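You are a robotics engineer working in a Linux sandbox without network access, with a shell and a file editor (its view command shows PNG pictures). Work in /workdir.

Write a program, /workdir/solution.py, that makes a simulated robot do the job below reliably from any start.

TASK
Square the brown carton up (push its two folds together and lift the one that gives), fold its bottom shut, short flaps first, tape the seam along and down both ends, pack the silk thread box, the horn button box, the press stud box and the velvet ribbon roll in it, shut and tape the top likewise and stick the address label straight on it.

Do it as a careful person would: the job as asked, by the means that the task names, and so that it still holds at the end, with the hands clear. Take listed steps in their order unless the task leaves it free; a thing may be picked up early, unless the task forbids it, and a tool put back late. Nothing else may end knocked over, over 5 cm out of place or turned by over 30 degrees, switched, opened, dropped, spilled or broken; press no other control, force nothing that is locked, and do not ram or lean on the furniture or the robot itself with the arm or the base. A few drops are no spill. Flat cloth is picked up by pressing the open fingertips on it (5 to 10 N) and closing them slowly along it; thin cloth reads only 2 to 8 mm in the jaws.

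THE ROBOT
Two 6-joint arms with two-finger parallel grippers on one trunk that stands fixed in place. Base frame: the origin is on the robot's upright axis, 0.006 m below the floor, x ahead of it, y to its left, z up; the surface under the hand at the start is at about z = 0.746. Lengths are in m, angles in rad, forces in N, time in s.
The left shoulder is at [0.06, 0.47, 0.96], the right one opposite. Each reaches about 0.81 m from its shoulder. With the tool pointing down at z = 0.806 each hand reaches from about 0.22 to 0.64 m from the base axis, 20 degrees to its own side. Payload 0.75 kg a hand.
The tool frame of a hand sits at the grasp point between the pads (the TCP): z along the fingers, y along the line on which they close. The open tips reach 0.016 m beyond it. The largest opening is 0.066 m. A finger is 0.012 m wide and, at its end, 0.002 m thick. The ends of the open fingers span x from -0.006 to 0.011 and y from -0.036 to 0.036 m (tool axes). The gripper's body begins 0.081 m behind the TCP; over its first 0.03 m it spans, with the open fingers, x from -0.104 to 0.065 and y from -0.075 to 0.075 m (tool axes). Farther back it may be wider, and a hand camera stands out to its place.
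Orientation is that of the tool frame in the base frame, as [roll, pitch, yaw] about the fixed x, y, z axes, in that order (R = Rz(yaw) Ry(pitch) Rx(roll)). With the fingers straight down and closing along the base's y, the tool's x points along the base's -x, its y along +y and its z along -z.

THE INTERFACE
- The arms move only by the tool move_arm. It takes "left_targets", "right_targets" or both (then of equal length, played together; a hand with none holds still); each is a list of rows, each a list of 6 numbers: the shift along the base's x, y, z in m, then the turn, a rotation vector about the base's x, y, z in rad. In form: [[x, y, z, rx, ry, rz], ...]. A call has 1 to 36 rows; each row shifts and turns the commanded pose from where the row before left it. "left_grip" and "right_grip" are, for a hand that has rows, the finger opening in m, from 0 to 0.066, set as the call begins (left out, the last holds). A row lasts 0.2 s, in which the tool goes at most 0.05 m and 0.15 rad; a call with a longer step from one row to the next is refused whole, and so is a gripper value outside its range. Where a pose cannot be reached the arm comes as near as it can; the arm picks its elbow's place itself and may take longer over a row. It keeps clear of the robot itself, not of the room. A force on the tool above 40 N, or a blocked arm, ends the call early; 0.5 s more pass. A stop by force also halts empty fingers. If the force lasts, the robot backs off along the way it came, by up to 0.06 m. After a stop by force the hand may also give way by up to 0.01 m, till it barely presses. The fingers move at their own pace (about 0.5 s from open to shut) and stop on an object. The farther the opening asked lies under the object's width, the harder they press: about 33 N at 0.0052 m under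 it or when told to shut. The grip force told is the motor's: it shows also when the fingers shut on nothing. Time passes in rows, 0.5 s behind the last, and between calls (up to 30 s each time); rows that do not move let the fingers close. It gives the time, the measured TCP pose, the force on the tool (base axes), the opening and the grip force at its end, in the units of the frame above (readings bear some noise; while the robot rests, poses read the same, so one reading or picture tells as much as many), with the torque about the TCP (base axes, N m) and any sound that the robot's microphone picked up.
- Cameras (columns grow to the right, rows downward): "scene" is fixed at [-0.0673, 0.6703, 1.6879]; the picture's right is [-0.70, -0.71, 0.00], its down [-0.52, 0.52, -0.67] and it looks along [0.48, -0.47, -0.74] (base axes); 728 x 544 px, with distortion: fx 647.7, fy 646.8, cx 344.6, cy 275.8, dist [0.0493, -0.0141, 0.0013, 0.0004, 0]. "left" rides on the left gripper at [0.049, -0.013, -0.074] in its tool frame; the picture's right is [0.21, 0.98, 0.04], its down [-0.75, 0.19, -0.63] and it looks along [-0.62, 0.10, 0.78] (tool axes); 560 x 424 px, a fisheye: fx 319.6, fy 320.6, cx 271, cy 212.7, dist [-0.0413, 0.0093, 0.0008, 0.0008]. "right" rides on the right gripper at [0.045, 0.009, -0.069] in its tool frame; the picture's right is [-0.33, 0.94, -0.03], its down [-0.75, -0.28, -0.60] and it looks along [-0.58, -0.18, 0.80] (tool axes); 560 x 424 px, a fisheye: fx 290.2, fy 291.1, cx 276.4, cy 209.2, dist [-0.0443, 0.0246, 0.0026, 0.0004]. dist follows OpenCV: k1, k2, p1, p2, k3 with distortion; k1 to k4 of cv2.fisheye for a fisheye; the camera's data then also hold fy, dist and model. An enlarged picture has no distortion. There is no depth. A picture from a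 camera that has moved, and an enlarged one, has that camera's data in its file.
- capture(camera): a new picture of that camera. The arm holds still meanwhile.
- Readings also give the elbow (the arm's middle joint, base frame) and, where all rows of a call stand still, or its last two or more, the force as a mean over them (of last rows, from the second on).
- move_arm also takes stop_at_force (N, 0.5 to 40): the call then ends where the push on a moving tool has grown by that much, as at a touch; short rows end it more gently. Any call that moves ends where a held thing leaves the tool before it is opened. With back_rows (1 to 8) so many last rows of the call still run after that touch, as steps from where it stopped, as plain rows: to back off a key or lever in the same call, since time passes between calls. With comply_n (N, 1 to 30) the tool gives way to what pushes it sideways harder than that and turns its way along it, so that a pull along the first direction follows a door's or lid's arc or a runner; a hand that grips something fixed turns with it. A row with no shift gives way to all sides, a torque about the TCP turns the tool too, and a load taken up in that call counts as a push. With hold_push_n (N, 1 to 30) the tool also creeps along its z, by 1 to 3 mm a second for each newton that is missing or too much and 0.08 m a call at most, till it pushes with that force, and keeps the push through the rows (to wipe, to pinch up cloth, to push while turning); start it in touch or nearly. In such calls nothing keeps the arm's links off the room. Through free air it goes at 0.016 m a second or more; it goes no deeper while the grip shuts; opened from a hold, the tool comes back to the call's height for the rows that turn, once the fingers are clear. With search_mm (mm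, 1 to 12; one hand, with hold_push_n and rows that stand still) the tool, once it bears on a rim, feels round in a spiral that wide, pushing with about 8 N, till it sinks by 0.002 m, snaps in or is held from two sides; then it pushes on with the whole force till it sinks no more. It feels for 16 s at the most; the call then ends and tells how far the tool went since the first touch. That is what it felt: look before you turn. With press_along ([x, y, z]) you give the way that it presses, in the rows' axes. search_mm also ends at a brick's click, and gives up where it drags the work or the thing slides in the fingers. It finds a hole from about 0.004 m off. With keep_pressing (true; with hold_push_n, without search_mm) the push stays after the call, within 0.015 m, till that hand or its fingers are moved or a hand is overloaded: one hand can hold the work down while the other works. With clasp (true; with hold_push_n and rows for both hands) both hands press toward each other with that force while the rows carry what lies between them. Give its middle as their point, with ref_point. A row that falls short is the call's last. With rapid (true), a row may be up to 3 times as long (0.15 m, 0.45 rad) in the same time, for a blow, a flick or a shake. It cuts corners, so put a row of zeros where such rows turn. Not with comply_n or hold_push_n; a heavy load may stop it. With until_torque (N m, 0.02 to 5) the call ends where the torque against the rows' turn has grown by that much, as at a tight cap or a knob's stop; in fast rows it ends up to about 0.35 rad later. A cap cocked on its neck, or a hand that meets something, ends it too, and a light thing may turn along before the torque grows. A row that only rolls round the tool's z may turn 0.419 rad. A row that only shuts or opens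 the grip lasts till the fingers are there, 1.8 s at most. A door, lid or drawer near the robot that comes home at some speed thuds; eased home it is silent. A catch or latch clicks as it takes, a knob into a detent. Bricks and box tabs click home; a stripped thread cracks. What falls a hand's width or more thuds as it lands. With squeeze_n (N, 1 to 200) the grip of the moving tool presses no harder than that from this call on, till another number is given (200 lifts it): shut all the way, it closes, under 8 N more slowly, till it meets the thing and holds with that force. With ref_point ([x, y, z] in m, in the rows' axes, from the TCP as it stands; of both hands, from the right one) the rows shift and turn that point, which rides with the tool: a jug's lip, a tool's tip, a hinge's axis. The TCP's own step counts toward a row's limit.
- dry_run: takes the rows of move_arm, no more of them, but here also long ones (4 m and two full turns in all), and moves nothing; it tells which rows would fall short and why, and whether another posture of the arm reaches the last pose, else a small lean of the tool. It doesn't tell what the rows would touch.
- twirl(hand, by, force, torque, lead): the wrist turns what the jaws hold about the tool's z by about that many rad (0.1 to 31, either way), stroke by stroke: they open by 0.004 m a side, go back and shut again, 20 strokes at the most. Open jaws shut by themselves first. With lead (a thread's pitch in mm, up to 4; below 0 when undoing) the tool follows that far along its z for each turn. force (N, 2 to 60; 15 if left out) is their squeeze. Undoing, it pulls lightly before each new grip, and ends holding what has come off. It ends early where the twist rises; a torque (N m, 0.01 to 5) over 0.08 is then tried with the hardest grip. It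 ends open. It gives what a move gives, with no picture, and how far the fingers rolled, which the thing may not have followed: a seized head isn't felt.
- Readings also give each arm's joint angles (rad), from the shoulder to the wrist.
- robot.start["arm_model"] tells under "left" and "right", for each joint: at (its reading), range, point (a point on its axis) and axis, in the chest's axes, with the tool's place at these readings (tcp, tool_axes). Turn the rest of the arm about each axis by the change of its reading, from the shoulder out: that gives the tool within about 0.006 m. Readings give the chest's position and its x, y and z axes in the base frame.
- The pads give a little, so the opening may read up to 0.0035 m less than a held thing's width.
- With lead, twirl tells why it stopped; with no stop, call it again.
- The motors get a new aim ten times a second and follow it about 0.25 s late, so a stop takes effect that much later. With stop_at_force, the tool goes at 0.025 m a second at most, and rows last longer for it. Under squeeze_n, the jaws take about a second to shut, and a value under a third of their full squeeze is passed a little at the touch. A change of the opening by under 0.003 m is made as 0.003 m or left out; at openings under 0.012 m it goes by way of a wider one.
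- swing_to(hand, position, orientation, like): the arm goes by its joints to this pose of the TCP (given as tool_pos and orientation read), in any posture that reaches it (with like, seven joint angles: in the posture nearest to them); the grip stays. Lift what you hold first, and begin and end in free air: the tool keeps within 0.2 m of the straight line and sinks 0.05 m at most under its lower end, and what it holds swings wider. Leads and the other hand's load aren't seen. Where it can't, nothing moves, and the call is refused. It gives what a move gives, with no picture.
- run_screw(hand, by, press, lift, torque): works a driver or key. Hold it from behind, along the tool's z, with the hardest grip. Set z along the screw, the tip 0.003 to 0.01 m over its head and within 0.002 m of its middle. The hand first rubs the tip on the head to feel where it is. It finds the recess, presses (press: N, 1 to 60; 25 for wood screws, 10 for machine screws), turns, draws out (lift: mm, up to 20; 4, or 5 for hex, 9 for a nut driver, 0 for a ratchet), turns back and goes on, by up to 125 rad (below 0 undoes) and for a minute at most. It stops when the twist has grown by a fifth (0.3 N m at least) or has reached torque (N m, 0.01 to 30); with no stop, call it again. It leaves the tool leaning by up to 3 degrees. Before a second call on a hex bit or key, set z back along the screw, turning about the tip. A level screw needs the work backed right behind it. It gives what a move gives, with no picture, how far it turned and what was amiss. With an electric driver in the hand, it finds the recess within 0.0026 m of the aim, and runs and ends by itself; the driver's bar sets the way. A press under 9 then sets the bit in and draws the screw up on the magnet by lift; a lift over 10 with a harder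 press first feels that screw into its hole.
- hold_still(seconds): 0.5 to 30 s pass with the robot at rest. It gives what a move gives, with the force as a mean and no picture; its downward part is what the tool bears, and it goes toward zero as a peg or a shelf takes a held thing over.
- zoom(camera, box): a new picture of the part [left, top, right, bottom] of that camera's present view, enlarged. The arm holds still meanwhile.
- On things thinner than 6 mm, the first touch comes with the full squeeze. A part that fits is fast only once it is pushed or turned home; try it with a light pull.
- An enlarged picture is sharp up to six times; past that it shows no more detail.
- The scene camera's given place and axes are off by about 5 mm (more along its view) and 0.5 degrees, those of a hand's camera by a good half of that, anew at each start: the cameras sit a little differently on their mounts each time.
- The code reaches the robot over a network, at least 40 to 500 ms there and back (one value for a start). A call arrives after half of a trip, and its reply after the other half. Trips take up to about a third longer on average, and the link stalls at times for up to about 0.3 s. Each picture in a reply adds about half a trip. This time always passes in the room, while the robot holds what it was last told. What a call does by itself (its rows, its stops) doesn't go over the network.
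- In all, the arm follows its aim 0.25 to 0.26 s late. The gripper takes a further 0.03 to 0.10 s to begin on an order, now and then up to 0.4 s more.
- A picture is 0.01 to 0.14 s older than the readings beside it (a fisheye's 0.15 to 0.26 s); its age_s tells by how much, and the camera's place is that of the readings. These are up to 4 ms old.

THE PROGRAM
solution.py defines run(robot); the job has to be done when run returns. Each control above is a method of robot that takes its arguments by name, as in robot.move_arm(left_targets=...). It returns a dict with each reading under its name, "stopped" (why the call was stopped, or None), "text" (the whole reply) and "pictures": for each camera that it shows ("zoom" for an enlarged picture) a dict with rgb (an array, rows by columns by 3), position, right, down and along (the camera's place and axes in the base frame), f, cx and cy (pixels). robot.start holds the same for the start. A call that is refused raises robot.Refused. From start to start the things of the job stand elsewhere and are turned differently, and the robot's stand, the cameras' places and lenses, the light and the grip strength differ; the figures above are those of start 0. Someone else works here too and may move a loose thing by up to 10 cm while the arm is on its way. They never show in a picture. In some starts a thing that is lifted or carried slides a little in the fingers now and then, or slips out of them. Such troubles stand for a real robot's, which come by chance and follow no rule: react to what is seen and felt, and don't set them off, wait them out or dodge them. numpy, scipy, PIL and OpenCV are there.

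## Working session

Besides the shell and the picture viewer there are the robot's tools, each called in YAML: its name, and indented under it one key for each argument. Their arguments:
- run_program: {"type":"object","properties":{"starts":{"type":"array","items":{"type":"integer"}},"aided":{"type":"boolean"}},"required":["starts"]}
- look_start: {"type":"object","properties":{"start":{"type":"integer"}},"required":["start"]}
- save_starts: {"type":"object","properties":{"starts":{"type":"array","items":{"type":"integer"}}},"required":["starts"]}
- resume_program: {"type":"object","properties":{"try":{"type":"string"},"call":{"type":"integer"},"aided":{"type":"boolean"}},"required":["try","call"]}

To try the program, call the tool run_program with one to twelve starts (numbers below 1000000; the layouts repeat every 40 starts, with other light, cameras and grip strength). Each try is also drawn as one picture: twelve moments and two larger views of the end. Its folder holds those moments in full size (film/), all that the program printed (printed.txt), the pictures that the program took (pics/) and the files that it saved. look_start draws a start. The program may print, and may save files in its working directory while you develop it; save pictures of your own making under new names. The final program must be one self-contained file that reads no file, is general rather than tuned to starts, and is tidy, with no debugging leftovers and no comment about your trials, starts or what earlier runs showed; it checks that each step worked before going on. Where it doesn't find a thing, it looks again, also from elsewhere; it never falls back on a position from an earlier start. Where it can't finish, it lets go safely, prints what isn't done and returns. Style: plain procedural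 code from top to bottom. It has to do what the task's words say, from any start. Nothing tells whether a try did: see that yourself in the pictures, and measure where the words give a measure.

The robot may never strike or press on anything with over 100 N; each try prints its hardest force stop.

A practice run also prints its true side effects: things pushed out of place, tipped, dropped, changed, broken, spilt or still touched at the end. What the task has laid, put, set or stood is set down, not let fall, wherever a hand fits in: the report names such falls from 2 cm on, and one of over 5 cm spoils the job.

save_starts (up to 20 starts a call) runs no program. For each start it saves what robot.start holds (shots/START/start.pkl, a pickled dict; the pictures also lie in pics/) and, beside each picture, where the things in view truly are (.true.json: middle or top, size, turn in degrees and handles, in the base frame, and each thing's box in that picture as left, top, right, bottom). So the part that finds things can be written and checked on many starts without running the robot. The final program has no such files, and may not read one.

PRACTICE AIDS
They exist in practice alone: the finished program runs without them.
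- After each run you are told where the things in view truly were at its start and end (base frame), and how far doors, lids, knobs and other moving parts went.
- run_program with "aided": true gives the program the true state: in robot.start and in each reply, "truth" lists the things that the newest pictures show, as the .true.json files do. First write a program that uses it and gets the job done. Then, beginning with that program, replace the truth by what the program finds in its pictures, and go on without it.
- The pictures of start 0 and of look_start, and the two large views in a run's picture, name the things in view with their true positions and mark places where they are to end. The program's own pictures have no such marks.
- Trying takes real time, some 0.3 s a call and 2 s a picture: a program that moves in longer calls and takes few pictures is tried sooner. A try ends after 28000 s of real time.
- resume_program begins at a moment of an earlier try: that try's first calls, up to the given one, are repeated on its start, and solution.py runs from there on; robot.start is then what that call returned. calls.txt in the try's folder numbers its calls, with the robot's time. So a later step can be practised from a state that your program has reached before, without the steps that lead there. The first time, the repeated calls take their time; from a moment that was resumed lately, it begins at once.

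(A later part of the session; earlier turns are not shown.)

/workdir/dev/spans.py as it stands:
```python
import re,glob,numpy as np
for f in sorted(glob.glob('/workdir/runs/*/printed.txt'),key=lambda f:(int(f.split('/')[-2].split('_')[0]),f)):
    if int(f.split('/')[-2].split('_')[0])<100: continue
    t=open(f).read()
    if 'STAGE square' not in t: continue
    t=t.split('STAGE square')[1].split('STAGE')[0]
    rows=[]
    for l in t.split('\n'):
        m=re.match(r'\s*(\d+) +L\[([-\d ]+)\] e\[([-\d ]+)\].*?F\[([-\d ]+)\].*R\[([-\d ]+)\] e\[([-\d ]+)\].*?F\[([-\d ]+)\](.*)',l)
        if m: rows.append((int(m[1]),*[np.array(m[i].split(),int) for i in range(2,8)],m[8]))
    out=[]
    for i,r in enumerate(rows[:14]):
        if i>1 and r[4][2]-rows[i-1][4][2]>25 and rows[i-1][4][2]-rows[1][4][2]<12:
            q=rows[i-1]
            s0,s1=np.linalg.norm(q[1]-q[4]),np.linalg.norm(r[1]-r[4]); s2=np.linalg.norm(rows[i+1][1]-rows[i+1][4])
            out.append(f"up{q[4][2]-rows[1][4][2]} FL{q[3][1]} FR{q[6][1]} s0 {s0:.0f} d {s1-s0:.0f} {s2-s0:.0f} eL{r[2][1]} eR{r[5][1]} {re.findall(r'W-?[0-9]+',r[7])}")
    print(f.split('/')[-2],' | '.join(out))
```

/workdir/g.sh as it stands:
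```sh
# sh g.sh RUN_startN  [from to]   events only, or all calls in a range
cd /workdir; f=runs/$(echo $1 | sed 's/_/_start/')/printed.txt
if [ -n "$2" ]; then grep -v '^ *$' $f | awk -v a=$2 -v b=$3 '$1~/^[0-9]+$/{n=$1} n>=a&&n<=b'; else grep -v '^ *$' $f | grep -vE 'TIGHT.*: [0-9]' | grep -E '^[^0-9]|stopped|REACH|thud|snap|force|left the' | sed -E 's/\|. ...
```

run_program:
  starts: [43,46,50,51,52,53,55,56,57,58]
  aided: true

```text
start 43: the program ran to its end; ended at 1830 s after 793 calls; force stops 0; side effects: none; picture: runs/119_start43/film.png
truly, at the start (base frame, m): brown carton middle [0.525, -0.159, 0.76], turned -88.0 degrees; silk thread box middle [0.387, 0.015, 0.774], turned -145.0 degrees; brown carton inside top [0.48, -0.16, 0.837], turned -88.0 degrees; horn button box middle [0.391, 0.123, 0.773], turned 69.0 degrees; press stud box middle [0.481, 0.133, 0.771], turned -160.0 degrees; velvet ribbon roll middle [0.485, 0.036, 0.772], turned -160.0 degrees; address label middle [0.591, 0.069, 0.834], turned -88.0 degrees; label feeder middle [0.617, 0.07, 0.796], turned -88.0 degrees; brown carton left bottom flap middle [0.439, -0.132, 0.767], turned to 0.0 degrees (shut 90.0, open 0.0); brown carton back bottom flap middle [0.441, -0.312, 0.769], turned to 0.0 degrees (shut 90.0, open 0.0); brown carton front bottom flap middle [0.436, -0.162, 0.76], turned to 0.0 degrees (shut 90.0, open 0.0); brown carton left wall middle [0.524, -0.129, 0.767], turned to 2.0 degrees (shut 90.0, open 0.0); brown carton back wall middle [0.53, -0.309, 0.769], turned to 178.0 degrees (shut 90.0, open 0.0); black project board middle [0.522, -0.234, 0.752], turned -88.0 degrees; brown carton left top flap middle [0.608, -0.125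, 0.767], turned to 0.0 degrees (shut 90.0, open 0.0); brown carton front top flap middle [0.613, -0.155, 0.76], turned to 0.0 degrees (shut 90.0, open 0.0)
truly, at the end (base frame, m): brown carton middle [0.5, -0.127, 0.811], turned -61.0 degrees; address label middle [0.421, -0.144, 0.863], turned -151.0 degrees; red tape gun middle [0.542, -0.554, 0.787], turned 12.0 degrees; brown carton right wall middle [0.484, -0.257, 0.811], turned to 90.4 degrees (shut 90.0, open 0.0); brown carton right top flap middle [0.466, -0.223, 0.858], turned to 90.0 degrees (shut 90.0, open 0.0); brown carton back wall middle [0.365, -0.201, 0.811], turned to 89.6 degrees (shut 90.0, open 0.0); brown carton back top flap middle [0.398, -0.182, 0.861], turned to 90.3 degrees (shut 90.0, open 0.0); black project board middle [0.522, -0.234, 0.752], turned -88.0 degrees; brown carton back bottom flap middle [0.398, -0.182, 0.76], turned to 90.0 degrees (shut 90.0, open 0.0); brown carton front top flap middle [0.466, -0.145, 0.861], turned to 90.3 degrees (shut 90.0, open 0.0); brown carton left top flap middle [0.398, -0.104, 0.858], turned to 90.0 degrees (shut 90.0, open 0.0)
truly, parts that move: brown carton left bottom flap turns from 90 (shut) to 0 (open) degrees: 0 at the start, 0 to 139.9 on the way, 89.7 at the end; brown carton back bottom flap turns from 90 (shut) to 0 (open) degrees: 0 at the start, -2.1 to 90.3 on the way, 90 at the end; brown carton front bottom flap turns from 90 (shut) to 0 (open) degrees: 0 at the start, -1.2 to 90.3 on the way, 90 at the end; brown carton left wall turns from 90 (shut) to 0 (open) degrees: 2 at the start, 2 to 135 on the way, 90.4 at the end; brown carton back wall turns from 90 (shut) to 0 (open) degrees: 178 at the start, 45 to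 178 on the way, 89.6 at the end; brown carton left top flap turns from 90 (shut) to 0 (open) degrees: 0 at the start, -45.5 to 140.4 on the way, 90 at the end; brown carton front top flap turns from 90 (shut) to 0 (open) degrees: 0 at the start, -47.2 to 90.3 on the way, 90.3 at the end; brown carton back top flap turns from 90 (shut) to 0 (open) degrees: 0 at the start, -64.2 to 90.3 on the way, 90.3 at the end

start 46: the program ran to its end; ended at 1785 s after 768 calls; force stops 0; side effects: none; picture: runs/119_start46/film.png
truly, at the start (base frame, m): brown carton middle [0.49, -0.075, 0.763], turned -102.0 degrees; silk thread box middle [0.401, 0.124, 0.778], turned -115.0 degrees; brown carton inside top [0.447, -0.066, 0.839], turned -102.0 degrees; horn button box middle [0.43, 0.28, 0.777], turned -110.0 degrees; press stud box middle [0.502, 0.178, 0.774], turned -136.0 degrees; velvet ribbon roll middle [0.483, 0.094, 0.776], turned 31.0 degrees; address label middle [0.612, 0.128, 0.836], turned -102.0 degrees; brown carton back bottom flap middle [0.371, -0.203, 0.772], turned to 0.0 degrees (shut 90.0, open 0.0); brown carton right bottom flap middle [0.369, -0.233, 0.765], turned to -0.0 degrees (shut 90.0, open 0.0); brown carton front bottom flap middle [0.404, -0.056, 0.763], turned to 0.0 degrees (shut 90.0, open 0.0); brown carton left bottom flap middle [0.414, -0.028, 0.769], turned to 0.0 degrees (shut 90.0, open 0.0); brown carton back wall middle [0.458, -0.222, 0.772], turned to 178.0 degrees (shut 90.0, open 0.0); label feeder middle [0.638, 0.122, 0.798], turned -102.0 degrees; black project board middle [0.469, -0.148, 0.755], turned -102.0 degrees; brown carton right wall middle [0.451, -0.251, 0.765], turned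 to 2.0 degrees (shut 90.0, open 0.0); brown carton left wall middle [0.497, -0.046, 0.769], turned to 2.0 degrees (shut 90.0, open 0.0)
truly, at the end (base frame, m): brown carton middle [0.454, -0.122, 0.813], turned -56.0 degrees; address label middle [0.38, -0.15, 0.866], turned -146.0 degrees; red tape gun middle [0.408, -0.457, 0.79], turned 4.0 degrees; brown carton back wall middle [0.328, -0.209, 0.813], turned to 90.4 degrees (shut 90.0, open 0.0); brown carton back top flap middle [0.359, -0.187, 0.864], turned to 90.3 degrees (shut 90.0, open 0.0); brown carton right top flap middle [0.429, -0.222, 0.86], turned to 90.0 degrees (shut 90.0, open 0.0); brown carton right wall middle [0.451, -0.254, 0.813], turned to 89.6 degrees (shut 90.0, open 0.0); brown carton back bottom flap middle [0.359, -0.187, 0.763], turned to 90.0 degrees (shut 90.0, open 0.0); brown carton front top flap middle [0.423, -0.143, 0.864], turned to 90.3 degrees (shut 90.0, open 0.0); brown carton left top flap middle [0.353, -0.108, 0.86], turned to 90.0 degrees (shut 90.0, open 0.0); brown carton left wall middle [0.331, -0.077, 0.813], turned to 89.6 degrees (shut 90.0, open 0.0)
truly, parts that move: brown carton back bottom flap turns from 90 (shut) to 0 (open) degrees: 0 at the start, -1.7 to 90.3 on the way, 90 at the end; brown carton right bottom flap turns from 90 (shut) to 0 (open) degrees: -0 at the start, -0.7 to 105.4 on the way, 89.7 at the end; brown carton front bottom flap turns from 90 (shut) to 0 (open) degrees: 0 at the start, 0 to 90.3 on the way, 90 at the end; brown carton left bottom flap turns from 90 (shut) to 0 (open) degrees: 0 at the start, 0 to 140.5 on the way, 89.7 at the end; brown carton back wall turns from 90 (shut) to 0 (open) degrees: 178 at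 the start, 45 to 178 on the way, 90.4 at the end; brown carton right wall turns from 90 (shut) to 0 (open) degrees: 2 at the start, 2 to 135 on the way, 89.6 at the end; brown carton left wall turns from 90 (shut) to 0 (open) degrees: 2 at the start, 2 to 135 on the way, 89.6 at the end; brown carton left top flap turns from 90 (shut) to 0 (open) degrees: 0 at the start, -50.8 to 139.3 on the way, 90 at the end

start 50: the program ran to its end; ended at 1780 s after 733 calls; force stops 0; side effects: none; picture: runs/119_start50/film.png
truly, at the start (base frame, m): brown carton middle [0.47, -0.119, 0.745], turned -91.0 degrees; silk thread box middle [0.316, 0.05, 0.76], turned 107.0 degrees; brown carton inside top [0.425, -0.119, 0.822], turned -91.0 degrees; horn button box middle [0.354, 0.191, 0.759], turned 12.0 degrees; press stud box middle [0.531, 0.224, 0.757], turned -130.0 degrees; velvet ribbon roll middle [0.43, 0.082, 0.757], turned 91.0 degrees; address label middle [0.548, 0.105, 0.818], turned -91.0 degrees; brown carton left bottom flap middle [0.385, -0.088, 0.751], turned to 0.0 degrees (shut 90.0, open 0.0); brown carton front bottom flap middle [0.381, -0.118, 0.745], turned to 0.0 degrees (shut 90.0, open 0.0); brown carton left wall middle [0.47, -0.089, 0.751], turned to 2.0 degrees (shut 90.0, open 0.0); brown carton back bottom flap middle [0.379, -0.268, 0.754], turned to 0.0 degrees (shut 90.0, open 0.0); black project board middle [0.464, -0.194, 0.737], turned -91.0 degrees; brown carton right bottom flap middle [0.382, -0.298, 0.747], turned to -0.0 degrees (shut 90.0, open 0.0); brown carton back wall middle [0.468, -0.269, 0.754], turned to 178.0 degrees (shut 90.0, open 0.0); brown carton left top flap middle [0.555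, -0.09, 0.751], turned to 0.0 degrees (shut 90.0, open 0.0); label feeder middle [0.574, 0.104, 0.781], turned -91.0 degrees
truly, at the end (base frame, m): brown carton middle [0.452, -0.121, 0.795], turned -54.0 degrees; brown carton inside top [0.39, -0.166, 0.751], turned -54.0 degrees; address label middle [0.38, -0.151, 0.848], turned -144.0 degrees; red tape gun middle [0.468, -0.515, 0.772], turned 10.0 degrees; brown carton back wall middle [0.328, -0.212, 0.795], turned to 90.0 degrees (shut 90.0, open 0.0); brown carton right top flap middle [0.431, -0.221, 0.842], turned to 90.0 degrees (shut 90.0, open 0.0); brown carton back top flap middle [0.359, -0.189, 0.846], turned to 90.2 degrees (shut 90.0, open 0.0); brown carton right wall middle [0.453, -0.252, 0.795], turned to 90.0 degrees (shut 90.0, open 0.0); brown carton back bottom flap middle [0.359, -0.189, 0.745], turned to 90.0 degrees (shut 90.0, open 0.0); brown carton front top flap middle [0.421, -0.143, 0.846], turned to 90.3 degrees (shut 90.0, open 0.0); brown carton left top flap middle [0.349, -0.111, 0.842], turned to 90.0 degrees (shut 90.0, open 0.0); black project board middle [0.464, -0.194, 0.737], turned -91.0 degrees; brown carton left wall middle [0.326, -0.08, 0.795], turned to 90.0 degrees (shut 90.0, open 0.0)
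truly, parts that move: brown carton left bottom flap turns from 90 (shut) to 0 (open) degrees: 0 at the start, 0 to 139.1 on the way, 89.7 at the end; brown carton front bottom flap turns from 90 (shut) to 0 (open) degrees: 0 at the start, -0.1 to 90.3 on the way, 90 at the end; brown carton left wall turns from 90 (shut) to 0 (open) degrees: 2 at the start, 2 to 135 on the way, 90 at the end; brown carton back bottom flap turns from 90 (shut) to 0 (open) degrees: 0 at the start, -1.7 to 90.3 on the way, 90 at the end; brown carton right bottom flap turns from 90 (shut) to 0 (open) degrees: -0 at the start, -0 to 105 on the way, 89.7 at the end; brown carton back wall turns from 90 (shut) to 0 (open) degrees: 178 at the start, 45 to 178 on the way, 90 at the end; brown carton left top flap turns from 90 (shut) to 0 (open) degrees: 0 at the start, -45.8 to 139.1 on the way, 90 at the end; brown carton front top flap turns from 90 (shut) to 0 (open) degrees: 0 at the start, -62.9 to 90.3 on the way, 90.3 at the end

start 51: the program ran to its end; ended at 1811 s after 793 calls; force stops 0; side effects: none; picture: runs/119_start51/film.png
truly, at the start (base frame, m): brown carton middle [0.49, -0.23, 0.754], turned -93.0 degrees; silk thread box middle [0.4, -0.07, 0.768], turned 95.0 degrees; brown carton inside top [0.446, -0.228, 0.831], turned -93.0 degrees; horn button box middle [0.366, 0.033, 0.767], turned -133.0 degrees; press stud box middle [0.514, 0.115, 0.765], turned -155.0 degrees; velvet ribbon roll middle [0.438, 0.015, 0.766], turned 25.0 degrees; address label middle [0.575, -0.008, 0.827], turned -93.0 degrees; brown carton left bottom flap middle [0.407, -0.196, 0.76], turned to 0.0 degrees (shut 90.0, open 0.0); brown carton front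 bottom flap middle [0.401, -0.226, 0.754], turned to 0.0 degrees (shut 90.0, open 0.0); brown carton back bottom flap middle [0.395, -0.376, 0.763], turned to 0.0 degrees (shut 90.0, open 0.0); brown carton left wall middle [0.491, -0.2, 0.76], turned to 2.0 degrees (shut 90.0, open 0.0); black project board middle [0.482, -0.305, 0.746], turned -93.0 degrees; brown carton right bottom flap middle [0.397, -0.406, 0.756], turned to -0.0 degrees (shut 90.0, open 0.0); brown carton back wall middle [0.484, -0.38, 0.763], turned to 178.0 degrees (shut 90.0, open 0.0); label feeder middle [0.601, -0.01, 0.79], turned -93.0 degrees; brown carton right wall middle [0.482, -0.41, 0.756], turned to 2.0 degrees (shut 90.0, open 0.0)
truly, at the end (base frame, m): brown carton middle [0.461, -0.133, 0.804], turned -55.0 degrees; address label middle [0.385, -0.159, 0.857], turned -145.0 degrees; red tape gun middle [0.475, -0.624, 0.781], turned 8.0 degrees; brown carton right wall middle [0.459, -0.264, 0.804], turned to 90.1 degrees (shut 90.0, open 0.0); brown carton right top flap middle [0.437, -0.233, 0.851], turned to 90.0 degrees (shut 90.0, open 0.0); brown carton back wall middle [0.335, -0.22, 0.804], turned to 89.9 degrees (shut 90.0, open 0.0); black project board middle [0.482, -0.304, 0.746], turned -93.0 degrees; brown carton back top flap middle [0.366, -0.198, 0.855], turned to 90.3 degrees (shut 90.0, open 0.0); brown carton back bottom flap middle [0.366, -0.198, 0.754], turned to 90.0 degrees (shut 90.0, open 0.0); brown carton front top flap middle [0.43, -0.155, 0.855], turned to 90.3 degrees (shut 90.0, open 0.0)
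truly, parts that move: brown carton left bottom flap turns from 90 (shut) to 0 (open) degrees: 0 at the start, 0 to 139.1 on the way, 89.7 at the end; brown carton front bottom flap turns from 90 (shut) to 0 (open) degrees: 0 at the start, 0 to 90.3 on the way, 90 at the end; brown carton back bottom flap turns from 90 (shut) to 0 (open) degrees: 0 at the start, -1.8 to 90.3 on the way, 90 at the end; brown carton left wall turns from 90 (shut) to 0 (open) degrees: 2 at the start, 2 to 135 on the way, 90.1 at the end; brown carton right bottom flap turns from 90 (shut) to 0 (open) degrees: -0 at the start, -0.4 to 106.1 on the way, 89.7 at the end; brown carton back wall turns from 90 (shut) to 0 (open) degrees: 178 at the start, 45 to 178 on the way, 89.9 at the end; brown carton right wall turns from 90 (shut) to 0 (open) degrees: 2 at the start, 2 to 135 on the way, 90.1 at the end; brown carton left top flap turns from 90 (shut) to 0 (open) degrees: 0 at the start, -45.8 to 140 on the way, 90 at the end

start 52: the program ran to its end; ended at 1645 s after 757 calls; force stops 0; side effects: none; picture: runs/119_start52/film.png
truly, at the start (base frame, m): brown carton middle [0.421, -0.134, 0.763], turned -100.0 degrees; silk thread box middle [0.321, 0.074, 0.777], turned 40.0 degrees; brown carton inside top [0.377, -0.126, 0.84], turned -100.0 degrees; horn button box middle [0.391, 0.228, 0.776], turned 178.0 degrees; press stud box middle [0.424, 0.124, 0.774], turned -109.0 degrees; velvet ribbon roll middle [0.396, 0.045, 0.776], turned 115.0 degrees; address label middle [0.534, 0.075, 0.836], turned -100.0 degrees; brown carton back wall middle [0.395, -0.281, 0.772], turned to 178.0 degrees (shut 90.0, open 0.0); brown carton back bottom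 flap middle [0.307, -0.266, 0.772], turned to 0.0 degrees (shut 90.0, open 0.0); black project board middle [0.403, -0.207, 0.755], turned -100.0 degrees; brown carton right wall middle [0.389, -0.311, 0.766], turned to 2.0 degrees (shut 90.0, open 0.0); brown carton right bottom flap middle [0.306, -0.296, 0.766], turned to -0.0 degrees (shut 90.0, open 0.0); brown carton front bottom flap middle [0.333, -0.118, 0.763], turned to 0.0 degrees (shut 90.0, open 0.0); brown carton left wall middle [0.426, -0.104, 0.769], turned to 2.0 degrees (shut 90.0, open 0.0); brown carton left bottom flap middle [0.342, -0.089, 0.769], turned to 0.0 degrees (shut 90.0, open 0.0); brown carton back top flap middle [0.482, -0.297, 0.772], turned to 0.0 degrees (shut 90.0, open 0.0)
truly, at the end (base frame, m): brown carton middle [0.453, -0.114, 0.814], turned -48.0 degrees; address label middle [0.386, -0.152, 0.866], turned -139.0 degrees; red tape gun middle [0.359, -0.524, 0.79], turned 1.0 degrees; brown carton back wall middle [0.339, -0.217, 0.814], turned to 89.7 degrees (shut 90.0, open 0.0); brown carton right wall middle [0.468, -0.245, 0.814], turned to 90.3 degrees (shut 90.0, open 0.0); brown carton right top flap middle [0.442, -0.216, 0.86], turned to 90.0 degrees (shut 90.0, open 0.0); brown carton back top flap middle [0.367, -0.191, 0.864], turned to 90.3 degrees (shut 90.0, open 0.0); black project board middle [0.403, -0.207, 0.755], turned -100.0 degrees; brown carton front top flap middle [0.425, -0.14, 0.864], turned to 90.3 degrees (shut 90.0, open 0.0); brown carton left top flap middle [0.349, -0.115, 0.86], turned to 90.0 degrees (shut 90.0, open 0.0)
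truly, parts that move: brown carton back wall turns from 90 (shut) to 0 (open) degrees: 178 at the start, 45 to 178 on the way, 89.7 at the end; brown carton back bottom flap turns from 90 (shut) to 0 (open) degrees: 0 at the start, -1.7 to 90.3 on the way, 90 at the end; brown carton right wall turns from 90 (shut) to 0 (open) degrees: 2 at the start, 2 to 135 on the way, 90.3 at the end; brown carton right bottom flap turns from 90 (shut) to 0 (open) degrees: -0 at the start, -0 to 104.4 on the way, 89.7 at the end; brown carton front bottom flap turns from 90 (shut) to 0 (open) degrees: 0 at the start, -0.6 to 90.3 on the way, 90 at the end; brown carton left wall turns from 90 (shut) to 0 (open) degrees: 2 at the start, 2 to 135 on the way, 90.3 at the end; brown carton left bottom flap turns from 90 (shut) to 0 (open) degrees: 0 at the start, 0 to 137 on the way, 89.7 at the end; brown carton back top flap turns from 90 (shut) to 0 (open) degrees: 0 at the start, -57.2 to 90.3 on the way, 90.3 at the end

start 53: the program ran to its end; ended at 2014 s after 923 calls; force stops 0; side effects: none; picture: runs/119_start53/film.png
truly, at the start (base frame, m): brown carton middle [0.415, -0.334, 0.761], turned -105.0 degrees; silk thread box middle [0.339, -0.074, 0.774], turned -119.0 degrees; brown carton inside top [0.372, -0.322, 0.838], turned -105.0 degrees; horn button box middle [0.375, 0.03, 0.773], turned -15.0 degrees; press stud box middle [0.444, -0.027, 0.771], turned -82.0 degrees; velvet ribbon roll middle [0.395, -0.15, 0.772], turned -38.0 degrees; address label middle [0.548, -0.137, 0.834], turned -105.0 degrees; brown carton back bottom flap middle [0.29, -0.455, 0.77], turned to 0.0 degrees (shut 90.0, open 0.0); brown carton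 back wall middle [0.375, -0.479, 0.77], turned to 178.0 degrees (shut 90.0, open 0.0); brown carton front bottom flap middle [0.33, -0.311, 0.761], turned to 0.0 degrees (shut 90.0, open 0.0); brown carton left bottom flap middle [0.342, -0.283, 0.767], turned to 0.0 degrees (shut 90.0, open 0.0); black project board middle [0.391, -0.405, 0.753], turned -105.0 degrees; brown carton left wall middle [0.423, -0.305, 0.767], turned to 2.0 degrees (shut 90.0, open 0.0); brown carton back top flap middle [0.461, -0.502, 0.77], turned to 0.0 degrees (shut 90.0, open 0.0); brown carton front top flap middle [0.501, -0.358, 0.761], turned to 0.0 degrees (shut 90.0, open 0.0); brown carton left top flap middle [0.505, -0.328, 0.767], turned to 0.0 degrees (shut 90.0, open 0.0)
truly, at the end (base frame, m): brown carton middle [0.413, -0.197, 0.811], turned -53.0 degrees; address label middle [0.34, -0.229, 0.864], turned -142.0 degrees; red tape gun middle [0.313, -0.72, 0.788], turned -5.0 degrees; black project board middle [0.391, -0.405, 0.753], turned -105.0 degrees; brown carton back wall middle [0.291, -0.29, 0.811], turned to 90.3 degrees (shut 90.0, open 0.0); brown carton back top flap middle [0.321, -0.267, 0.862], turned to 90.3 degrees (shut 90.0, open 0.0); brown carton right top flap middle [0.394, -0.298, 0.858], turned to 90.0 degrees (shut 90.0, open 0.0); brown carton right wall middle [0.417, -0.329, 0.811], turned to 89.7 degrees (shut 90.0, open 0.0); brown carton back bottom flap middle [0.321, -0.267, 0.761], turned to 90.0 degrees (shut 90.0, open 0.0); brown carton left top flap middle [0.31, -0.189, 0.858], turned to 90.0 degrees (shut 90.0, open 0.0); brown carton front top flap middle [0.383, -0.22, 0.862], turned to 90.3 degrees (shut 90.0, open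 0.0)
truly, parts that move: brown carton back bottom flap turns from 90 (shut) to 0 (open) degrees: 0 at the start, -1.8 to 90.3 on the way, 90 at the end; brown carton back wall turns from 90 (shut) to 0 (open) degrees: 178 at the start, 45 to 178 on the way, 90.3 at the end; brown carton front bottom flap turns from 90 (shut) to 0 (open) degrees: 0 at the start, 0 to 90.3 on the way, 90 at the end; brown carton left bottom flap turns from 90 (shut) to 0 (open) degrees: 0 at the start, 0 to 142.3 on the way, 89.7 at the end; brown carton left wall turns from 90 (shut) to 0 (open) degrees: 2 at the start, 2 to 135 on the way, 89.7 at the end; brown carton back top flap turns from 90 (shut) to 0 (open) degrees: 0 at the start, -56.3 to 90.4 on the way, 90.3 at the end; brown carton front top flap turns from 90 (shut) to 0 (open) degrees: 0 at the start, -62.5 to 90.3 on the way, 90.3 at the end; brown carton left top flap turns from 90 (shut) to 0 (open) degrees: 0 at the start, -53.6 to 138.8 on the way, 90 at the end

start 55: the program ran to its end; ended at 1844 s after 754 calls; force stops 0; side effects: none; picture: runs/119_start55/film.png
truly, at the start (base frame, m): brown carton middle [0.504, -0.1, 0.75], turned -103.0 degrees; silk thread box middle [0.41, 0.13, 0.764], turned 129.0 degrees; brown carton inside top [0.46, -0.09, 0.827], turned -103.0 degrees; horn button box middle [0.44, 0.237, 0.763], turned 15.0 degrees; press stud box middle [0.559, 0.202, 0.761], turned 167.0 degrees; velvet ribbon roll middle [0.494, 0.081, 0.763], turned 168.0 degrees; address label middle [0.626, 0.104, 0.824], turned -103.0 degrees; brown carton front bottom flap middle [0.417, -0.08, 0.75], turned to 0.0 degrees (shut 90.0, open 0.0); brown carton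 left bottom flap middle [0.427, -0.052, 0.757], turned to 0.0 degrees (shut 90.0, open 0.0); brown carton back bottom flap middle [0.384, -0.227, 0.76], turned to 0.0 degrees (shut 90.0, open 0.0); brown carton left wall middle [0.51, -0.07, 0.757], turned to 2.0 degrees (shut 90.0, open 0.0); black project board middle [0.483, -0.172, 0.743], turned -103.0 degrees; brown carton back wall middle [0.471, -0.246, 0.76], turned to 178.0 degrees (shut 90.0, open 0.0); brown carton left top flap middle [0.593, -0.089, 0.757], turned to 0.0 degrees (shut 90.0, open 0.0); brown carton front top flap middle [0.59, -0.119, 0.75], turned to 0.0 degrees (shut 90.0, open 0.0); brown carton back top flap middle [0.558, -0.265, 0.76], turned to 0.0 degrees (shut 90.0, open 0.0)
truly, at the end (base frame, m): brown carton middle [0.463, -0.122, 0.801], turned -51.0 degrees; address label middle [0.39, -0.157, 0.854], turned -141.0 degrees; red tape gun middle [0.423, -0.484, 0.778], turned 1.0 degrees; brown carton back wall middle [0.342, -0.217, 0.801], turned to 89.2 degrees (shut 90.0, open 0.0); brown carton back top flap middle [0.371, -0.193, 0.852], turned to 90.3 degrees (shut 90.0, open 0.0); brown carton right wall middle [0.469, -0.253, 0.801], turned to 90.8 degrees (shut 90.0, open 0.0); brown carton back bottom flap middle [0.371, -0.193, 0.75], turned to 90.0 degrees (shut 90.0, open 0.0); brown carton left top flap middle [0.359, -0.117, 0.848], turned to 90.0 degrees (shut 90.0, open 0.0); brown carton front top flap middle [0.433, -0.146, 0.852], turned to 90.3 degrees (shut 90.0, open 0.0); brown carton left wall middle [0.335, -0.087, 0.801], turned to 90.8 degrees (shut 90.0, open 0.0); black project board middle [0.483, -0.172, 0.743], turned -103.0 degrees
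truly, parts that move: brown carton front bottom flap turns from 90 (shut) to 0 (open) degrees: 0 at the start, 0 to 90.3 on the way, 90 at the end; brown carton left bottom flap turns from 90 (shut) to 0 (open) degrees: 0 at the start, 0 to 139.9 on the way, 89.7 at the end; brown carton back bottom flap turns from 90 (shut) to 0 (open) degrees: 0 at the start, -2 to 90.3 on the way, 90 at the end; brown carton left wall turns from 90 (shut) to 0 (open) degrees: 2 at the start, 2 to 135 on the way, 90.8 at the end; brown carton back wall turns from 90 (shut) to 0 (open) degrees: 178 at the start, 45 to 178 on the way, 89.2 at the end; brown carton left top flap turns from 90 (shut) to 0 (open) degrees: 0 at the start, -45.5 to 141.9 on the way, 90 at the end; brown carton front top flap turns from 90 (shut) to 0 (open) degrees: 0 at the start, -56.1 to 90.3 on the way, 90.3 at the end; brown carton back top flap turns from 90 (shut) to 0 (open) degrees: 0 at the start, -56.7 to 90.3 on the way, 90.3 at the end

start 56: the program ran to its end; ended at 1677 s after 754 calls; force stops 0; side effects: swift arm a on the floor; swift arm b on the floor; swift arm a was pushed out of place; swift arm b was pushed out of place; picture: runs/119_start56/film.png
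truly, at the start (base frame, m): silk thread box middle [0.341, 0.125, 0.759], turned 92.0 degrees; brown carton inside top [0.438, -0.063, 0.82], turned -88.0 degrees; horn button box middle [0.408, 0.234, 0.758], turned -67.0 degrees; press stud box middle [0.323, 0.015, 0.756], turned 76.0 degrees; velvet ribbon roll middle [0.433, 0.089, 0.756], turned -91.0 degrees; address label middle [0.55, 0.166, 0.817], turned -88.0 degrees; brown carton back bottom flap middle [0.398, -0.214, 0.753], turned to 0.0 degrees (shut 90.0, open 0.0); brown carton front bottom flap middle [0.393, -0.064, 0.744], turned to 0.0 degrees (shut 90.0, open 0.0); brown carton left bottom flap middle [0.396, -0.034, 0.75], turned to 0.0 degrees (shut 90.0, open 0.0); brown carton right bottom flap middle [0.403, -0.244, 0.746], turned to -0.0 degrees (shut 90.0, open 0.0); brown carton back wall middle [0.487, -0.211, 0.753], turned to 178.0 degrees (shut 90.0, open 0.0); black project board middle [0.479, -0.136, 0.736], turned -88.0 degrees; brown carton left wall middle [0.481, -0.031, 0.75], turned to 2.0 degrees (shut 90.0, open 0.0); brown carton right wall middle [0.488, -0.241, 0.746], turned to 2.0 degrees (shut 90.0, open 0.0); label feeder middle [0.576, 0.167, 0.779], turned -88.0 degrees; brown carton back top flap middle [0.576, -0.208, 0.753], turned to 0.0 degrees (shut 90.0, open 0.0)
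truly, at the end (base frame, m): brown carton middle [0.459, -0.129, 0.794], turned -55.0 degrees; address label middle [0.381, -0.155, 0.847], turned -146.0 degrees; red tape gun middle [0.5, -0.455, 0.771], turned 12.0 degrees; brown carton right top flap middle [0.435, -0.229, 0.841], turned to 89.9 degrees (shut 90.0, open 0.0); brown carton back wall middle [0.332, -0.216, 0.794], turned to 89.8 degrees (shut 90.0, open 0.0); brown carton back top flap middle [0.364, -0.194, 0.845], turned to 90.2 degrees (shut 90.0, open 0.0); brown carton right wall middle [0.456, -0.261, 0.794], turned to 90.2 degrees (shut 90.0, open 0.0); brown carton back bottom flap middle [0.364, -0.194, 0.744], turned to 90.0 degrees (shut 90.0, open 0.0); brown carton front top flap middle [0.428, -0.151, 0.845], turned to 90.3 degrees (shut 90.0, open 0.0); brown carton left top flap middle [0.357, -0.116, 0.841], turned to 89.9 degrees (shut 90.0, open 0.0); brown carton left wall middle [0.335, -0.084, 0.794], turned to 90.2 degrees (shut 90.0, open 0.0); black project board middle [0.479, -0.136, 0.736], turned -88.0 degrees
truly, parts that move: brown carton back bottom flap turns from 90 (shut) to 0 (open) degrees: 0 at the start, -2.8 to 90.3 on the way, 90 at the end; brown carton front bottom flap turns from 90 (shut) to 0 (open) degrees: 0 at the start, -1.2 to 90.3 on the way, 90 at the end; brown carton left bottom flap turns from 90 (shut) to 0 (open) degrees: 0 at the start, 0 to 140.6 on the way, 89.7 at the end; brown carton right bottom flap turns from 90 (shut) to 0 (open) degrees: -0 at the start, -0 to 105.1 on the way, 89.7 at the end; brown carton back wall turns from 90 (shut) to 0 (open) degrees: 178 at the start, 45 to 178 on the way, 89.8 at the end; brown carton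 left wall turns from 90 (shut) to 0 (open) degrees: 2 at the start, 2 to 135 on the way, 90.2 at the end; brown carton right wall turns from 90 (shut) to 0 (open) degrees: 2 at the start, 2 to 135 on the way, 90.2 at the end; brown carton back top flap turns from 90 (shut) to 0 (open) degrees: 0 at the start, -55.5 to 90.3 on the way, 90.2 at the end

start 57: the program ran to its end; ended at 1973 s after 821 calls; force stops 0; side effects: none; picture: runs/119_start57/film.png
truly, at the start (base frame, m): brown carton middle [0.491, -0.031, 0.758], turned -76.0 degrees; silk thread box middle [0.345, 0.094, 0.772], turned 175.0 degrees; brown carton inside top [0.447, -0.042, 0.835], turned -76.0 degrees; horn button box middle [0.269, 0.252, 0.771], turned 115.0 degrees; press stud box middle [0.453, 0.297, 0.769], turned -150.0 degrees; velvet ribbon roll middle [0.421, 0.15, 0.771], turned -91.0 degrees; address label middle [0.508, 0.206, 0.832], turned -76.0 degrees; label feeder middle [0.533, 0.212, 0.794], turned -76.0 degrees; brown carton left bottom flap middle [0.401, -0.023, 0.765], turned to 0.0 degrees (shut 90.0, open 0.0); brown carton front bottom flap middle [0.405, -0.053, 0.758], turned to 0.0 degrees (shut 90.0, open 0.0); brown carton left wall middle [0.483, -0.002, 0.765], turned to 2.0 degrees (shut 90.0, open 0.0); brown carton back bottom flap middle [0.442, -0.198, 0.767], turned to 0.0 degrees (shut 90.0, open 0.0); brown carton left top flap middle [0.565, 0.019, 0.765], turned to 0.0 degrees (shut 90.0, open 0.0); brown carton right bottom flap middle [0.453, -0.226, 0.761], turned to -0.0 degrees (shut 90.0, open 0.0); black project board middle [0.504, -0.105, 0.75], turned -76.0 degrees; brown carton front top flap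 middle [0.577, -0.009, 0.758], turned to 0.0 degrees (shut 90.0, open 0.0)
truly, at the end (base frame, m): brown carton middle [0.494, -0.117, 0.809], turned -58.0 degrees; address label middle [0.419, -0.141, 0.861], turned -148.0 degrees; brown carton right top flap middle [0.465, -0.216, 0.856], turned to 89.9 degrees (shut 90.0, open 0.0); brown carton right wall middle [0.485, -0.248, 0.809], turned to 90.2 degrees (shut 90.0, open 0.0); brown carton back top flap middle [0.396, -0.178, 0.859], turned to 90.2 degrees (shut 90.0, open 0.0); red tape gun middle [0.589, -0.413, 0.785], turned 25.0 degrees; brown carton back wall middle [0.363, -0.198, 0.809], turned to 89.8 degrees (shut 90.0, open 0.0); brown carton front top flap middle [0.462, -0.137, 0.859], turned to 90.2 degrees (shut 90.0, open 0.0); brown carton back bottom flap middle [0.396, -0.178, 0.758], turned to 90.0 degrees (shut 90.0, open 0.0); brown carton left top flap middle [0.392, -0.099, 0.856], turned to 89.9 degrees (shut 90.0, open 0.0); brown carton left wall middle [0.372, -0.067, 0.809], turned to 90.2 degrees (shut 90.0, open 0.0); black project board middle [0.504, -0.105, 0.75], turned -76.0 degrees
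truly, parts that move: brown carton left bottom flap turns from 90 (shut) to 0 (open) degrees: 0 at the start, 0 to 140 on the way, 89.7 at the end; brown carton front bottom flap turns from 90 (shut) to 0 (open) degrees: 0 at the start, -0.3 to 90.3 on the way, 90 at the end; brown carton left wall turns from 90 (shut) to 0 (open) degrees: 2 at the start, 2 to 135 on the way, 90.2 at the end; brown carton back bottom flap turns from 90 (shut) to 0 (open) degrees: 0 at the start, -3.4 to 90.3 on the way, 90 at the end; brown carton left top flap turns from 90 (shut) to 0 (open) degrees: 0 at the start, -46.3 to 138.9 on the way, 89.9 at the end; brown carton right bottom flap turns from 90 (shut) to 0 (open) degrees: -0 at the start, -0.5 to 105.1 on the way, 89.7 at the end; brown carton front top flap turns from 90 (shut) to 0 (open) degrees: 0 at the start, -47.7 to 90.3 on the way, 90.2 at the end; brown carton back wall turns from 90 (shut) to 0 (open) degrees: 178 at the start, 45 to 178 on the way, 89.8 at the end

start 58: the program ran to its end; ended at 1504 s after 703 calls; force stops 0; side effects: none; picture: runs/119_start58/film.png
truly, at the start (base frame, m): brown carton middle [0.456, -0.148, 0.754], turned -90.0 degrees; silk thread box middle [0.321, 0.037, 0.769], turned 91.0 degrees; brown carton inside top [0.412, -0.148, 0.83], turned -90.0 degrees; horn button box middle [0.31, 0.147, 0.768], turned -80.0 degrees; press stud box middle [0.404, 0.154, 0.766], turned -102.0 degrees; velvet ribbon roll middle [0.429, 0.048, 0.765], turned 74.0 degrees; address label middle [0.53, 0.076, 0.827], turned -89.0 degrees; label feeder middle [0.556, 0.076, 0.789], turned -89.0 degrees; brown carton left bottom flap middle [0.371, -0.118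, 0.76], turned to 0.0 degrees (shut 90.0, open 0.0); brown carton front bottom flap middle [0.368, -0.148, 0.754], turned to 0.0 degrees (shut 90.0, open 0.0); brown carton left wall middle [0.456, -0.118, 0.76], turned to 2.0 degrees (shut 90.0, open 0.0); brown carton back bottom flap middle [0.368, -0.298, 0.763], turned to 0.0 degrees (shut 90.0, open 0.0); black project board middle [0.456, -0.226, 0.746], turned -89.0 degrees; brown carton right bottom flap middle [0.372, -0.328, 0.756], turned to -0.0 degrees (shut 90.0, open 0.0); brown carton back wall middle [0.457, -0.298, 0.763], turned to 178.0 degrees (shut 90.0, open 0.0); brown carton left top flap middle [0.541, -0.118, 0.76], turned to 0.0 degrees (shut 90.0, open 0.0)
truly, at the end (base frame, m): brown carton middle [0.468, -0.129, 0.804], turned -54.0 degrees; brown carton inside top [0.406, -0.174, 0.76], turned -54.0 degrees; address label middle [0.394, -0.159, 0.857], turned -144.0 degrees; red tape gun middle [0.467, -0.545, 0.781], turned 12.0 degrees; brown carton back wall middle [0.344, -0.219, 0.804], turned to 90.0 degrees (shut 90.0, open 0.0); brown carton right top flap middle [0.446, -0.229, 0.851], turned to 90.0 degrees (shut 90.0, open 0.0); brown carton back top flap middle [0.374, -0.197, 0.855], turned to 90.3 degrees (shut 90.0, open 0.0); brown carton right wall middle [0.469, -0.26, 0.804], turned to 90.0 degrees (shut 90.0, open 0.0); brown carton back bottom flap middle [0.374, -0.197, 0.754], turned to 90.0 degrees (shut 90.0, open 0.0); black project board middle [0.456, -0.226, 0.746], turned -89.0 degrees; brown carton front top flap middle [0.437, -0.151, 0.855], turned to 90.3 degrees (shut 90.0, open 0.0); brown carton left top flap middle [0.365, -0.119, 0.851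], turned to 90.0 degrees (shut 90.0, open 0.0)
truly, parts that move: brown carton left bottom flap turns from 90 (shut) to 0 (open) degrees: 0 at the start, 0 to 141 on the way, 89.7 at the end; brown carton front bottom flap turns from 90 (shut) to 0 (open) degrees: 0 at the start, 0 to 90.3 on the way, 90 at the end; brown carton left wall turns from 90 (shut) to 0 (open) degrees: 2 at the start, 2 to 135 on the way, 90 at the end; brown carton back bottom flap turns from 90 (shut) to 0 (open) degrees: 0 at the start, -1.7 to 90.3 on the way, 90 at the end; brown carton right bottom flap turns from 90 (shut) to 0 (open) degrees: -0 at the start, -0 to 107.2 on the way, 89.7 at the end; brown carton back wall turns from 90 (shut) to 0 (open) degrees: 178 at the start, 45 to 178 on the way, 90 at the end; brown carton left top flap turns from 90 (shut) to 0 (open) degrees: 0 at the start, -46.9 to 138.2 on the way, 90 at the end; brown carton right wall turns from 90 (shut) to 0 (open) degrees: 2 at the start, 2 to 135 on the way, 90 at the end
```

```bash
cd /workdir; for s in 43 46 50 51 52 53 55 56 57 58; do echo "== $s $(sh g.sh 119_$s | grep -E "Trouble|thud|DRAG|GAVE|END|REACH|force" | cut -c1-90 | tr '\n' ';')"; done; for r in 103 104; do tail -8 runs/${r}_start16/solution.py | cut -c1-200; tail -3 runs/${r}_start16/calls.txt; done; grep -il swift shots/*/pics/*.true.json | head; ls runs/119_start56/film
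```

```text
== 43 Trouble: stopped in row 6 (left hand): the held thing left the tool; the commanded pose is;END 793 1829;
== 46 END 768 1784;
== 50 Trouble: a hand fell short;END 733 1778;
== 51 END 793 1810;
== 52  DRAG gun [15,-30,0] 16; DRAG gun [-13,28,0] -28;END 757 1644;
== 53 Trouble: a fingertip has slipped off its fold;Trouble: a fingertip has slipped off its fold;Trouble: the tape has a gap;END 923 2014;
== 55 END 754 1842;
== 56 Trouble: stopped in row 9 (right hand): the held thing left the tool; the commanded pose i;END 754 1676;
== 57 Trouble: stopped in row 6 (right hand): the held thing left the tool; the commanded pose i;Trouble: stopped in row 5 (right hand): the held thing left the tool; the commanded pose i;END 821 1971;
== 58 END 703 1503;
def run(robot):
    for _ in range(40):
        r = robot.hold_still(seconds=10)
        if r.get("heard"):
            print(r["time"], r["heard"])
38 403.6 s hold_still
39 414.2 s hold_still
40 424.8 s hold_still
            for q0 in q0s:
                q=np.array([q0,-0.5,1.2,0,0.75,0]); a=S[side]['q']
                drive({side:list(np.linspace(a,q,25)[1:])}); wait(0.5); cap(side)
    around()
    for i in range(30):
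        r=robot.move_arm(right_targets=[[0,0,0.001,0,0,0]]*18+[[0,0,-0.001,0,0,0]]*18); S['reply']=r
        if r.get('heard'): print(r['time'],r['heard'])
    around()
54 288.8 s move_arm
55 289.9 s hold_still
56 290.0 s capture
00_0s.png
01_68s.png
02_122s.png
03_172s.png
04_256s.png
05_400s.png
06_562s.png
07_868s.png
08_1026s.png
09_1200s.png
10_1480s.png
11_1677s.png
```

View /workdir/runs/119_start56/film.png

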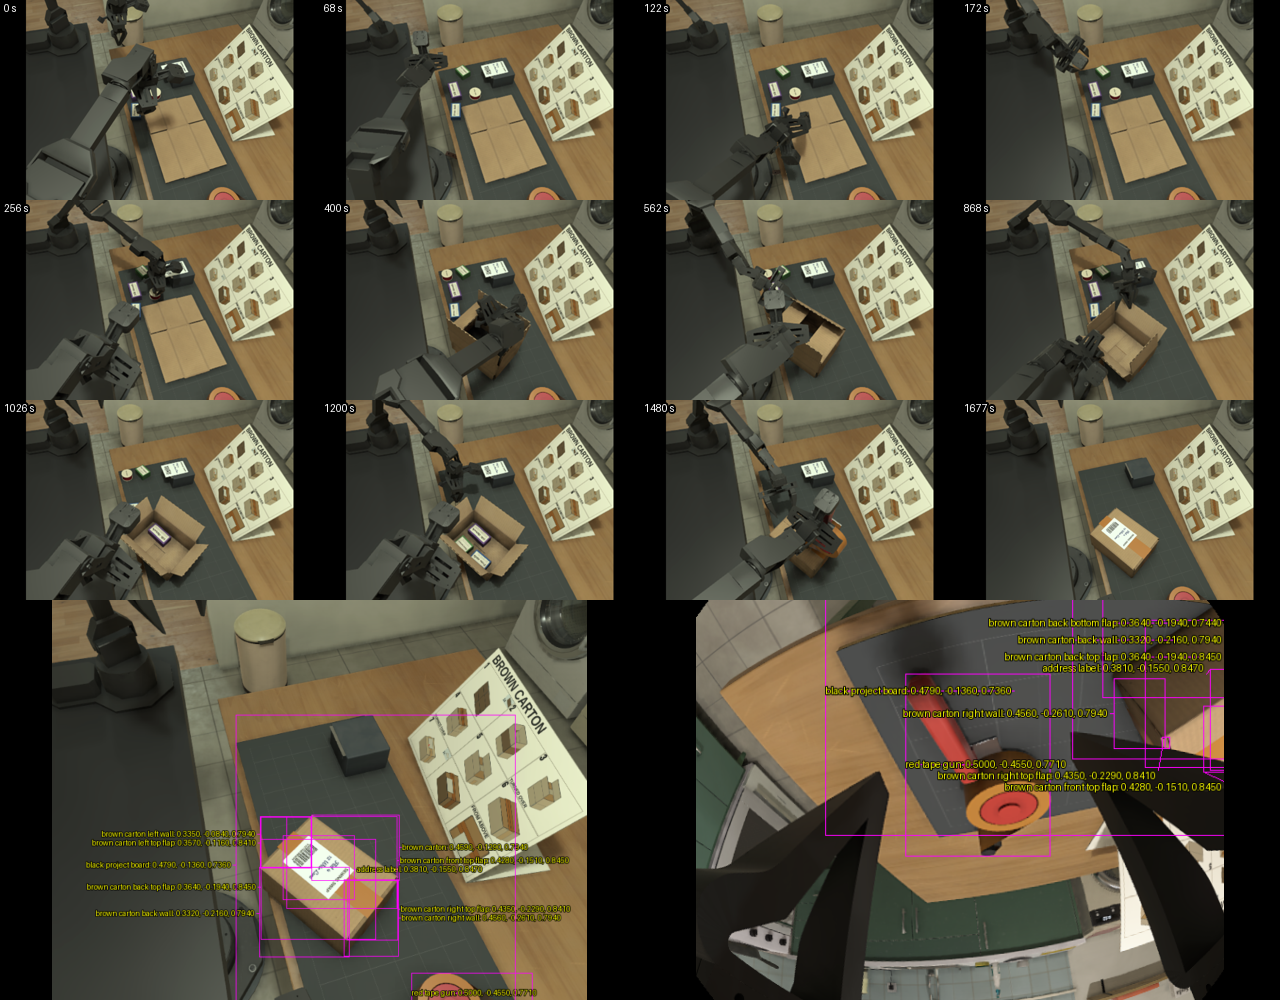

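```bash
cd /workdir; ls runs/103_start16 runs/104_start16; cat runs/103_start16/printed.txt | head; grep -v '^ *$' runs/104_start16/printed.txt | tail -5 | cut -c1-150; grep -il swift runs/*/printed.txt; grep -n "heard" runs/119_start56/printed.txt | grep -v "rip" | cut -c1-200 | head; echo ---50; grep -n -B4 -A4 "fell short" runs/119_start50/printed.txt | cut -c1-170; echo ---53; python3 dev/spans.py | grep 119_; sh g.sh 119_53 | grep -E "tape|Trouble|STAGE seal" 
```

```text
runs/103_start16:
calls.txt
film
film.png
pics
printed.txt
solution.py

runs/104_start16:
calls.txt
film
film.png
pics
printed.txt
solution.py
state.pkl
1 L[ 320 146 1016] e[0 0 0] 0d F[0 0 4] g66.0   | W2 c[482,-61,744] y-88 t0 
END 56 290
204:310 R[ 514 -294 1158] e[-1 -4 -6] 1d F[ -8 0 -10] g22.0   heard: snap 
489:679 R[ 491 -296 1081] e[-2 -1 -6] 1d F[-7 -1 -9] g22.0   heard: snap 
---50
287-438 L[318 38 816] e[-2 -2 2] 0d F[-4 7 0] g49.3   
288-439 L[318 38 764] e[-3 -2 2] 0d F[ 1 -3 3] g49.3   
289-440 L[319 37 764] e[-2 -3 2] 1d F[ 4 -5 1] g61.4   
290-441 L[316 43 833] e[-2 -2 0] 0d F[-1 0 -4] g61.4   
291:Trouble: a hand fell short
292-444 R[ 236 -311 1083] e[ 0 -2 1] 1d F[3 4 3] g65.9   
293-446 L[ 152 301 1385] e[0 0 0] 0d F[ 1 -1 -6] g65.9   
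294-447 R[ 236 -311 1083] e[ 0 -2 1] 1d F[3 4 3] g65.9   
295-   carton q0.55/774 [1,0] 3 at [-4,-6] -1 sh 0 fl -34 -26 -33 -33 
---53
119_start43 up3 FL21 FR-14 s0 368 d -11 -54 eL9 eR-15 ['W32']
119_start46 up2 FL18 FR-14 s0 367 d -12 -52 eL12 eR-8 ['W31']
119_start50 up4 FL19 FR-13 s0 366 d -11 -50 eL9 eR-12 ['W31']
119_start51 up3 FL24 FR-18 s0 372 d -13 -53 eL11 eR-9 ['W30']
119_start52 up3 FL20 FR-15 s0 367 d -12 -51 eL8 eR-8 ['W30']
119_start53 up4 FL26 FR-18 s0 367 d -25 31 eL1 eR-1 ['W2'] | up5 FL28 FR-26 s0 370 d -28 29 eL0 eR-1 ['W2']
119_start55 up3 FL18 FR-13 s0 368 d -11 -51 eL13 eR-9 ['W31']
119_start56 up3 FL18 FR-12 s0 366 d -12 -53 eL9 eR-13 ['W31']
119_start57 up3 FL21 FR-13 s0 368 d -13 -50 eL7 eR-15 ['W33']
119_start58 up4 FL20 FR-13 s0 366 d -12 -50 eL8 eR-11 ['W31']
Trouble: a fingertip has slipped off its fold
Trouble: a fingertip has slipped off its fold
STAGE seal1 at 284
 tape - - 3 61 55 54 54 53 52 52 51 51 50 48 -0 
 tape 28 26 2 61 53 51 52 51 50 49 47 47 47 48 -0 
 tape 41 40 3 61 57 54 54 53 53 52 53 51 51 50 18 
Trouble: the tape has a gap
 tape - - 63 61 54 54 53 53 53 52 51 49 49 49 50 
 tape 28 26 64 62 56 53 53 52 50 50 48 47 47 48 49 
STAGE seal2 at 748
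 tape - - 53 51 53 53 53 53 53 52 52 50 49 46 47 
 tape 37 35 54 51 53 50 49 49 48 46 45 45 45 45 46 
```

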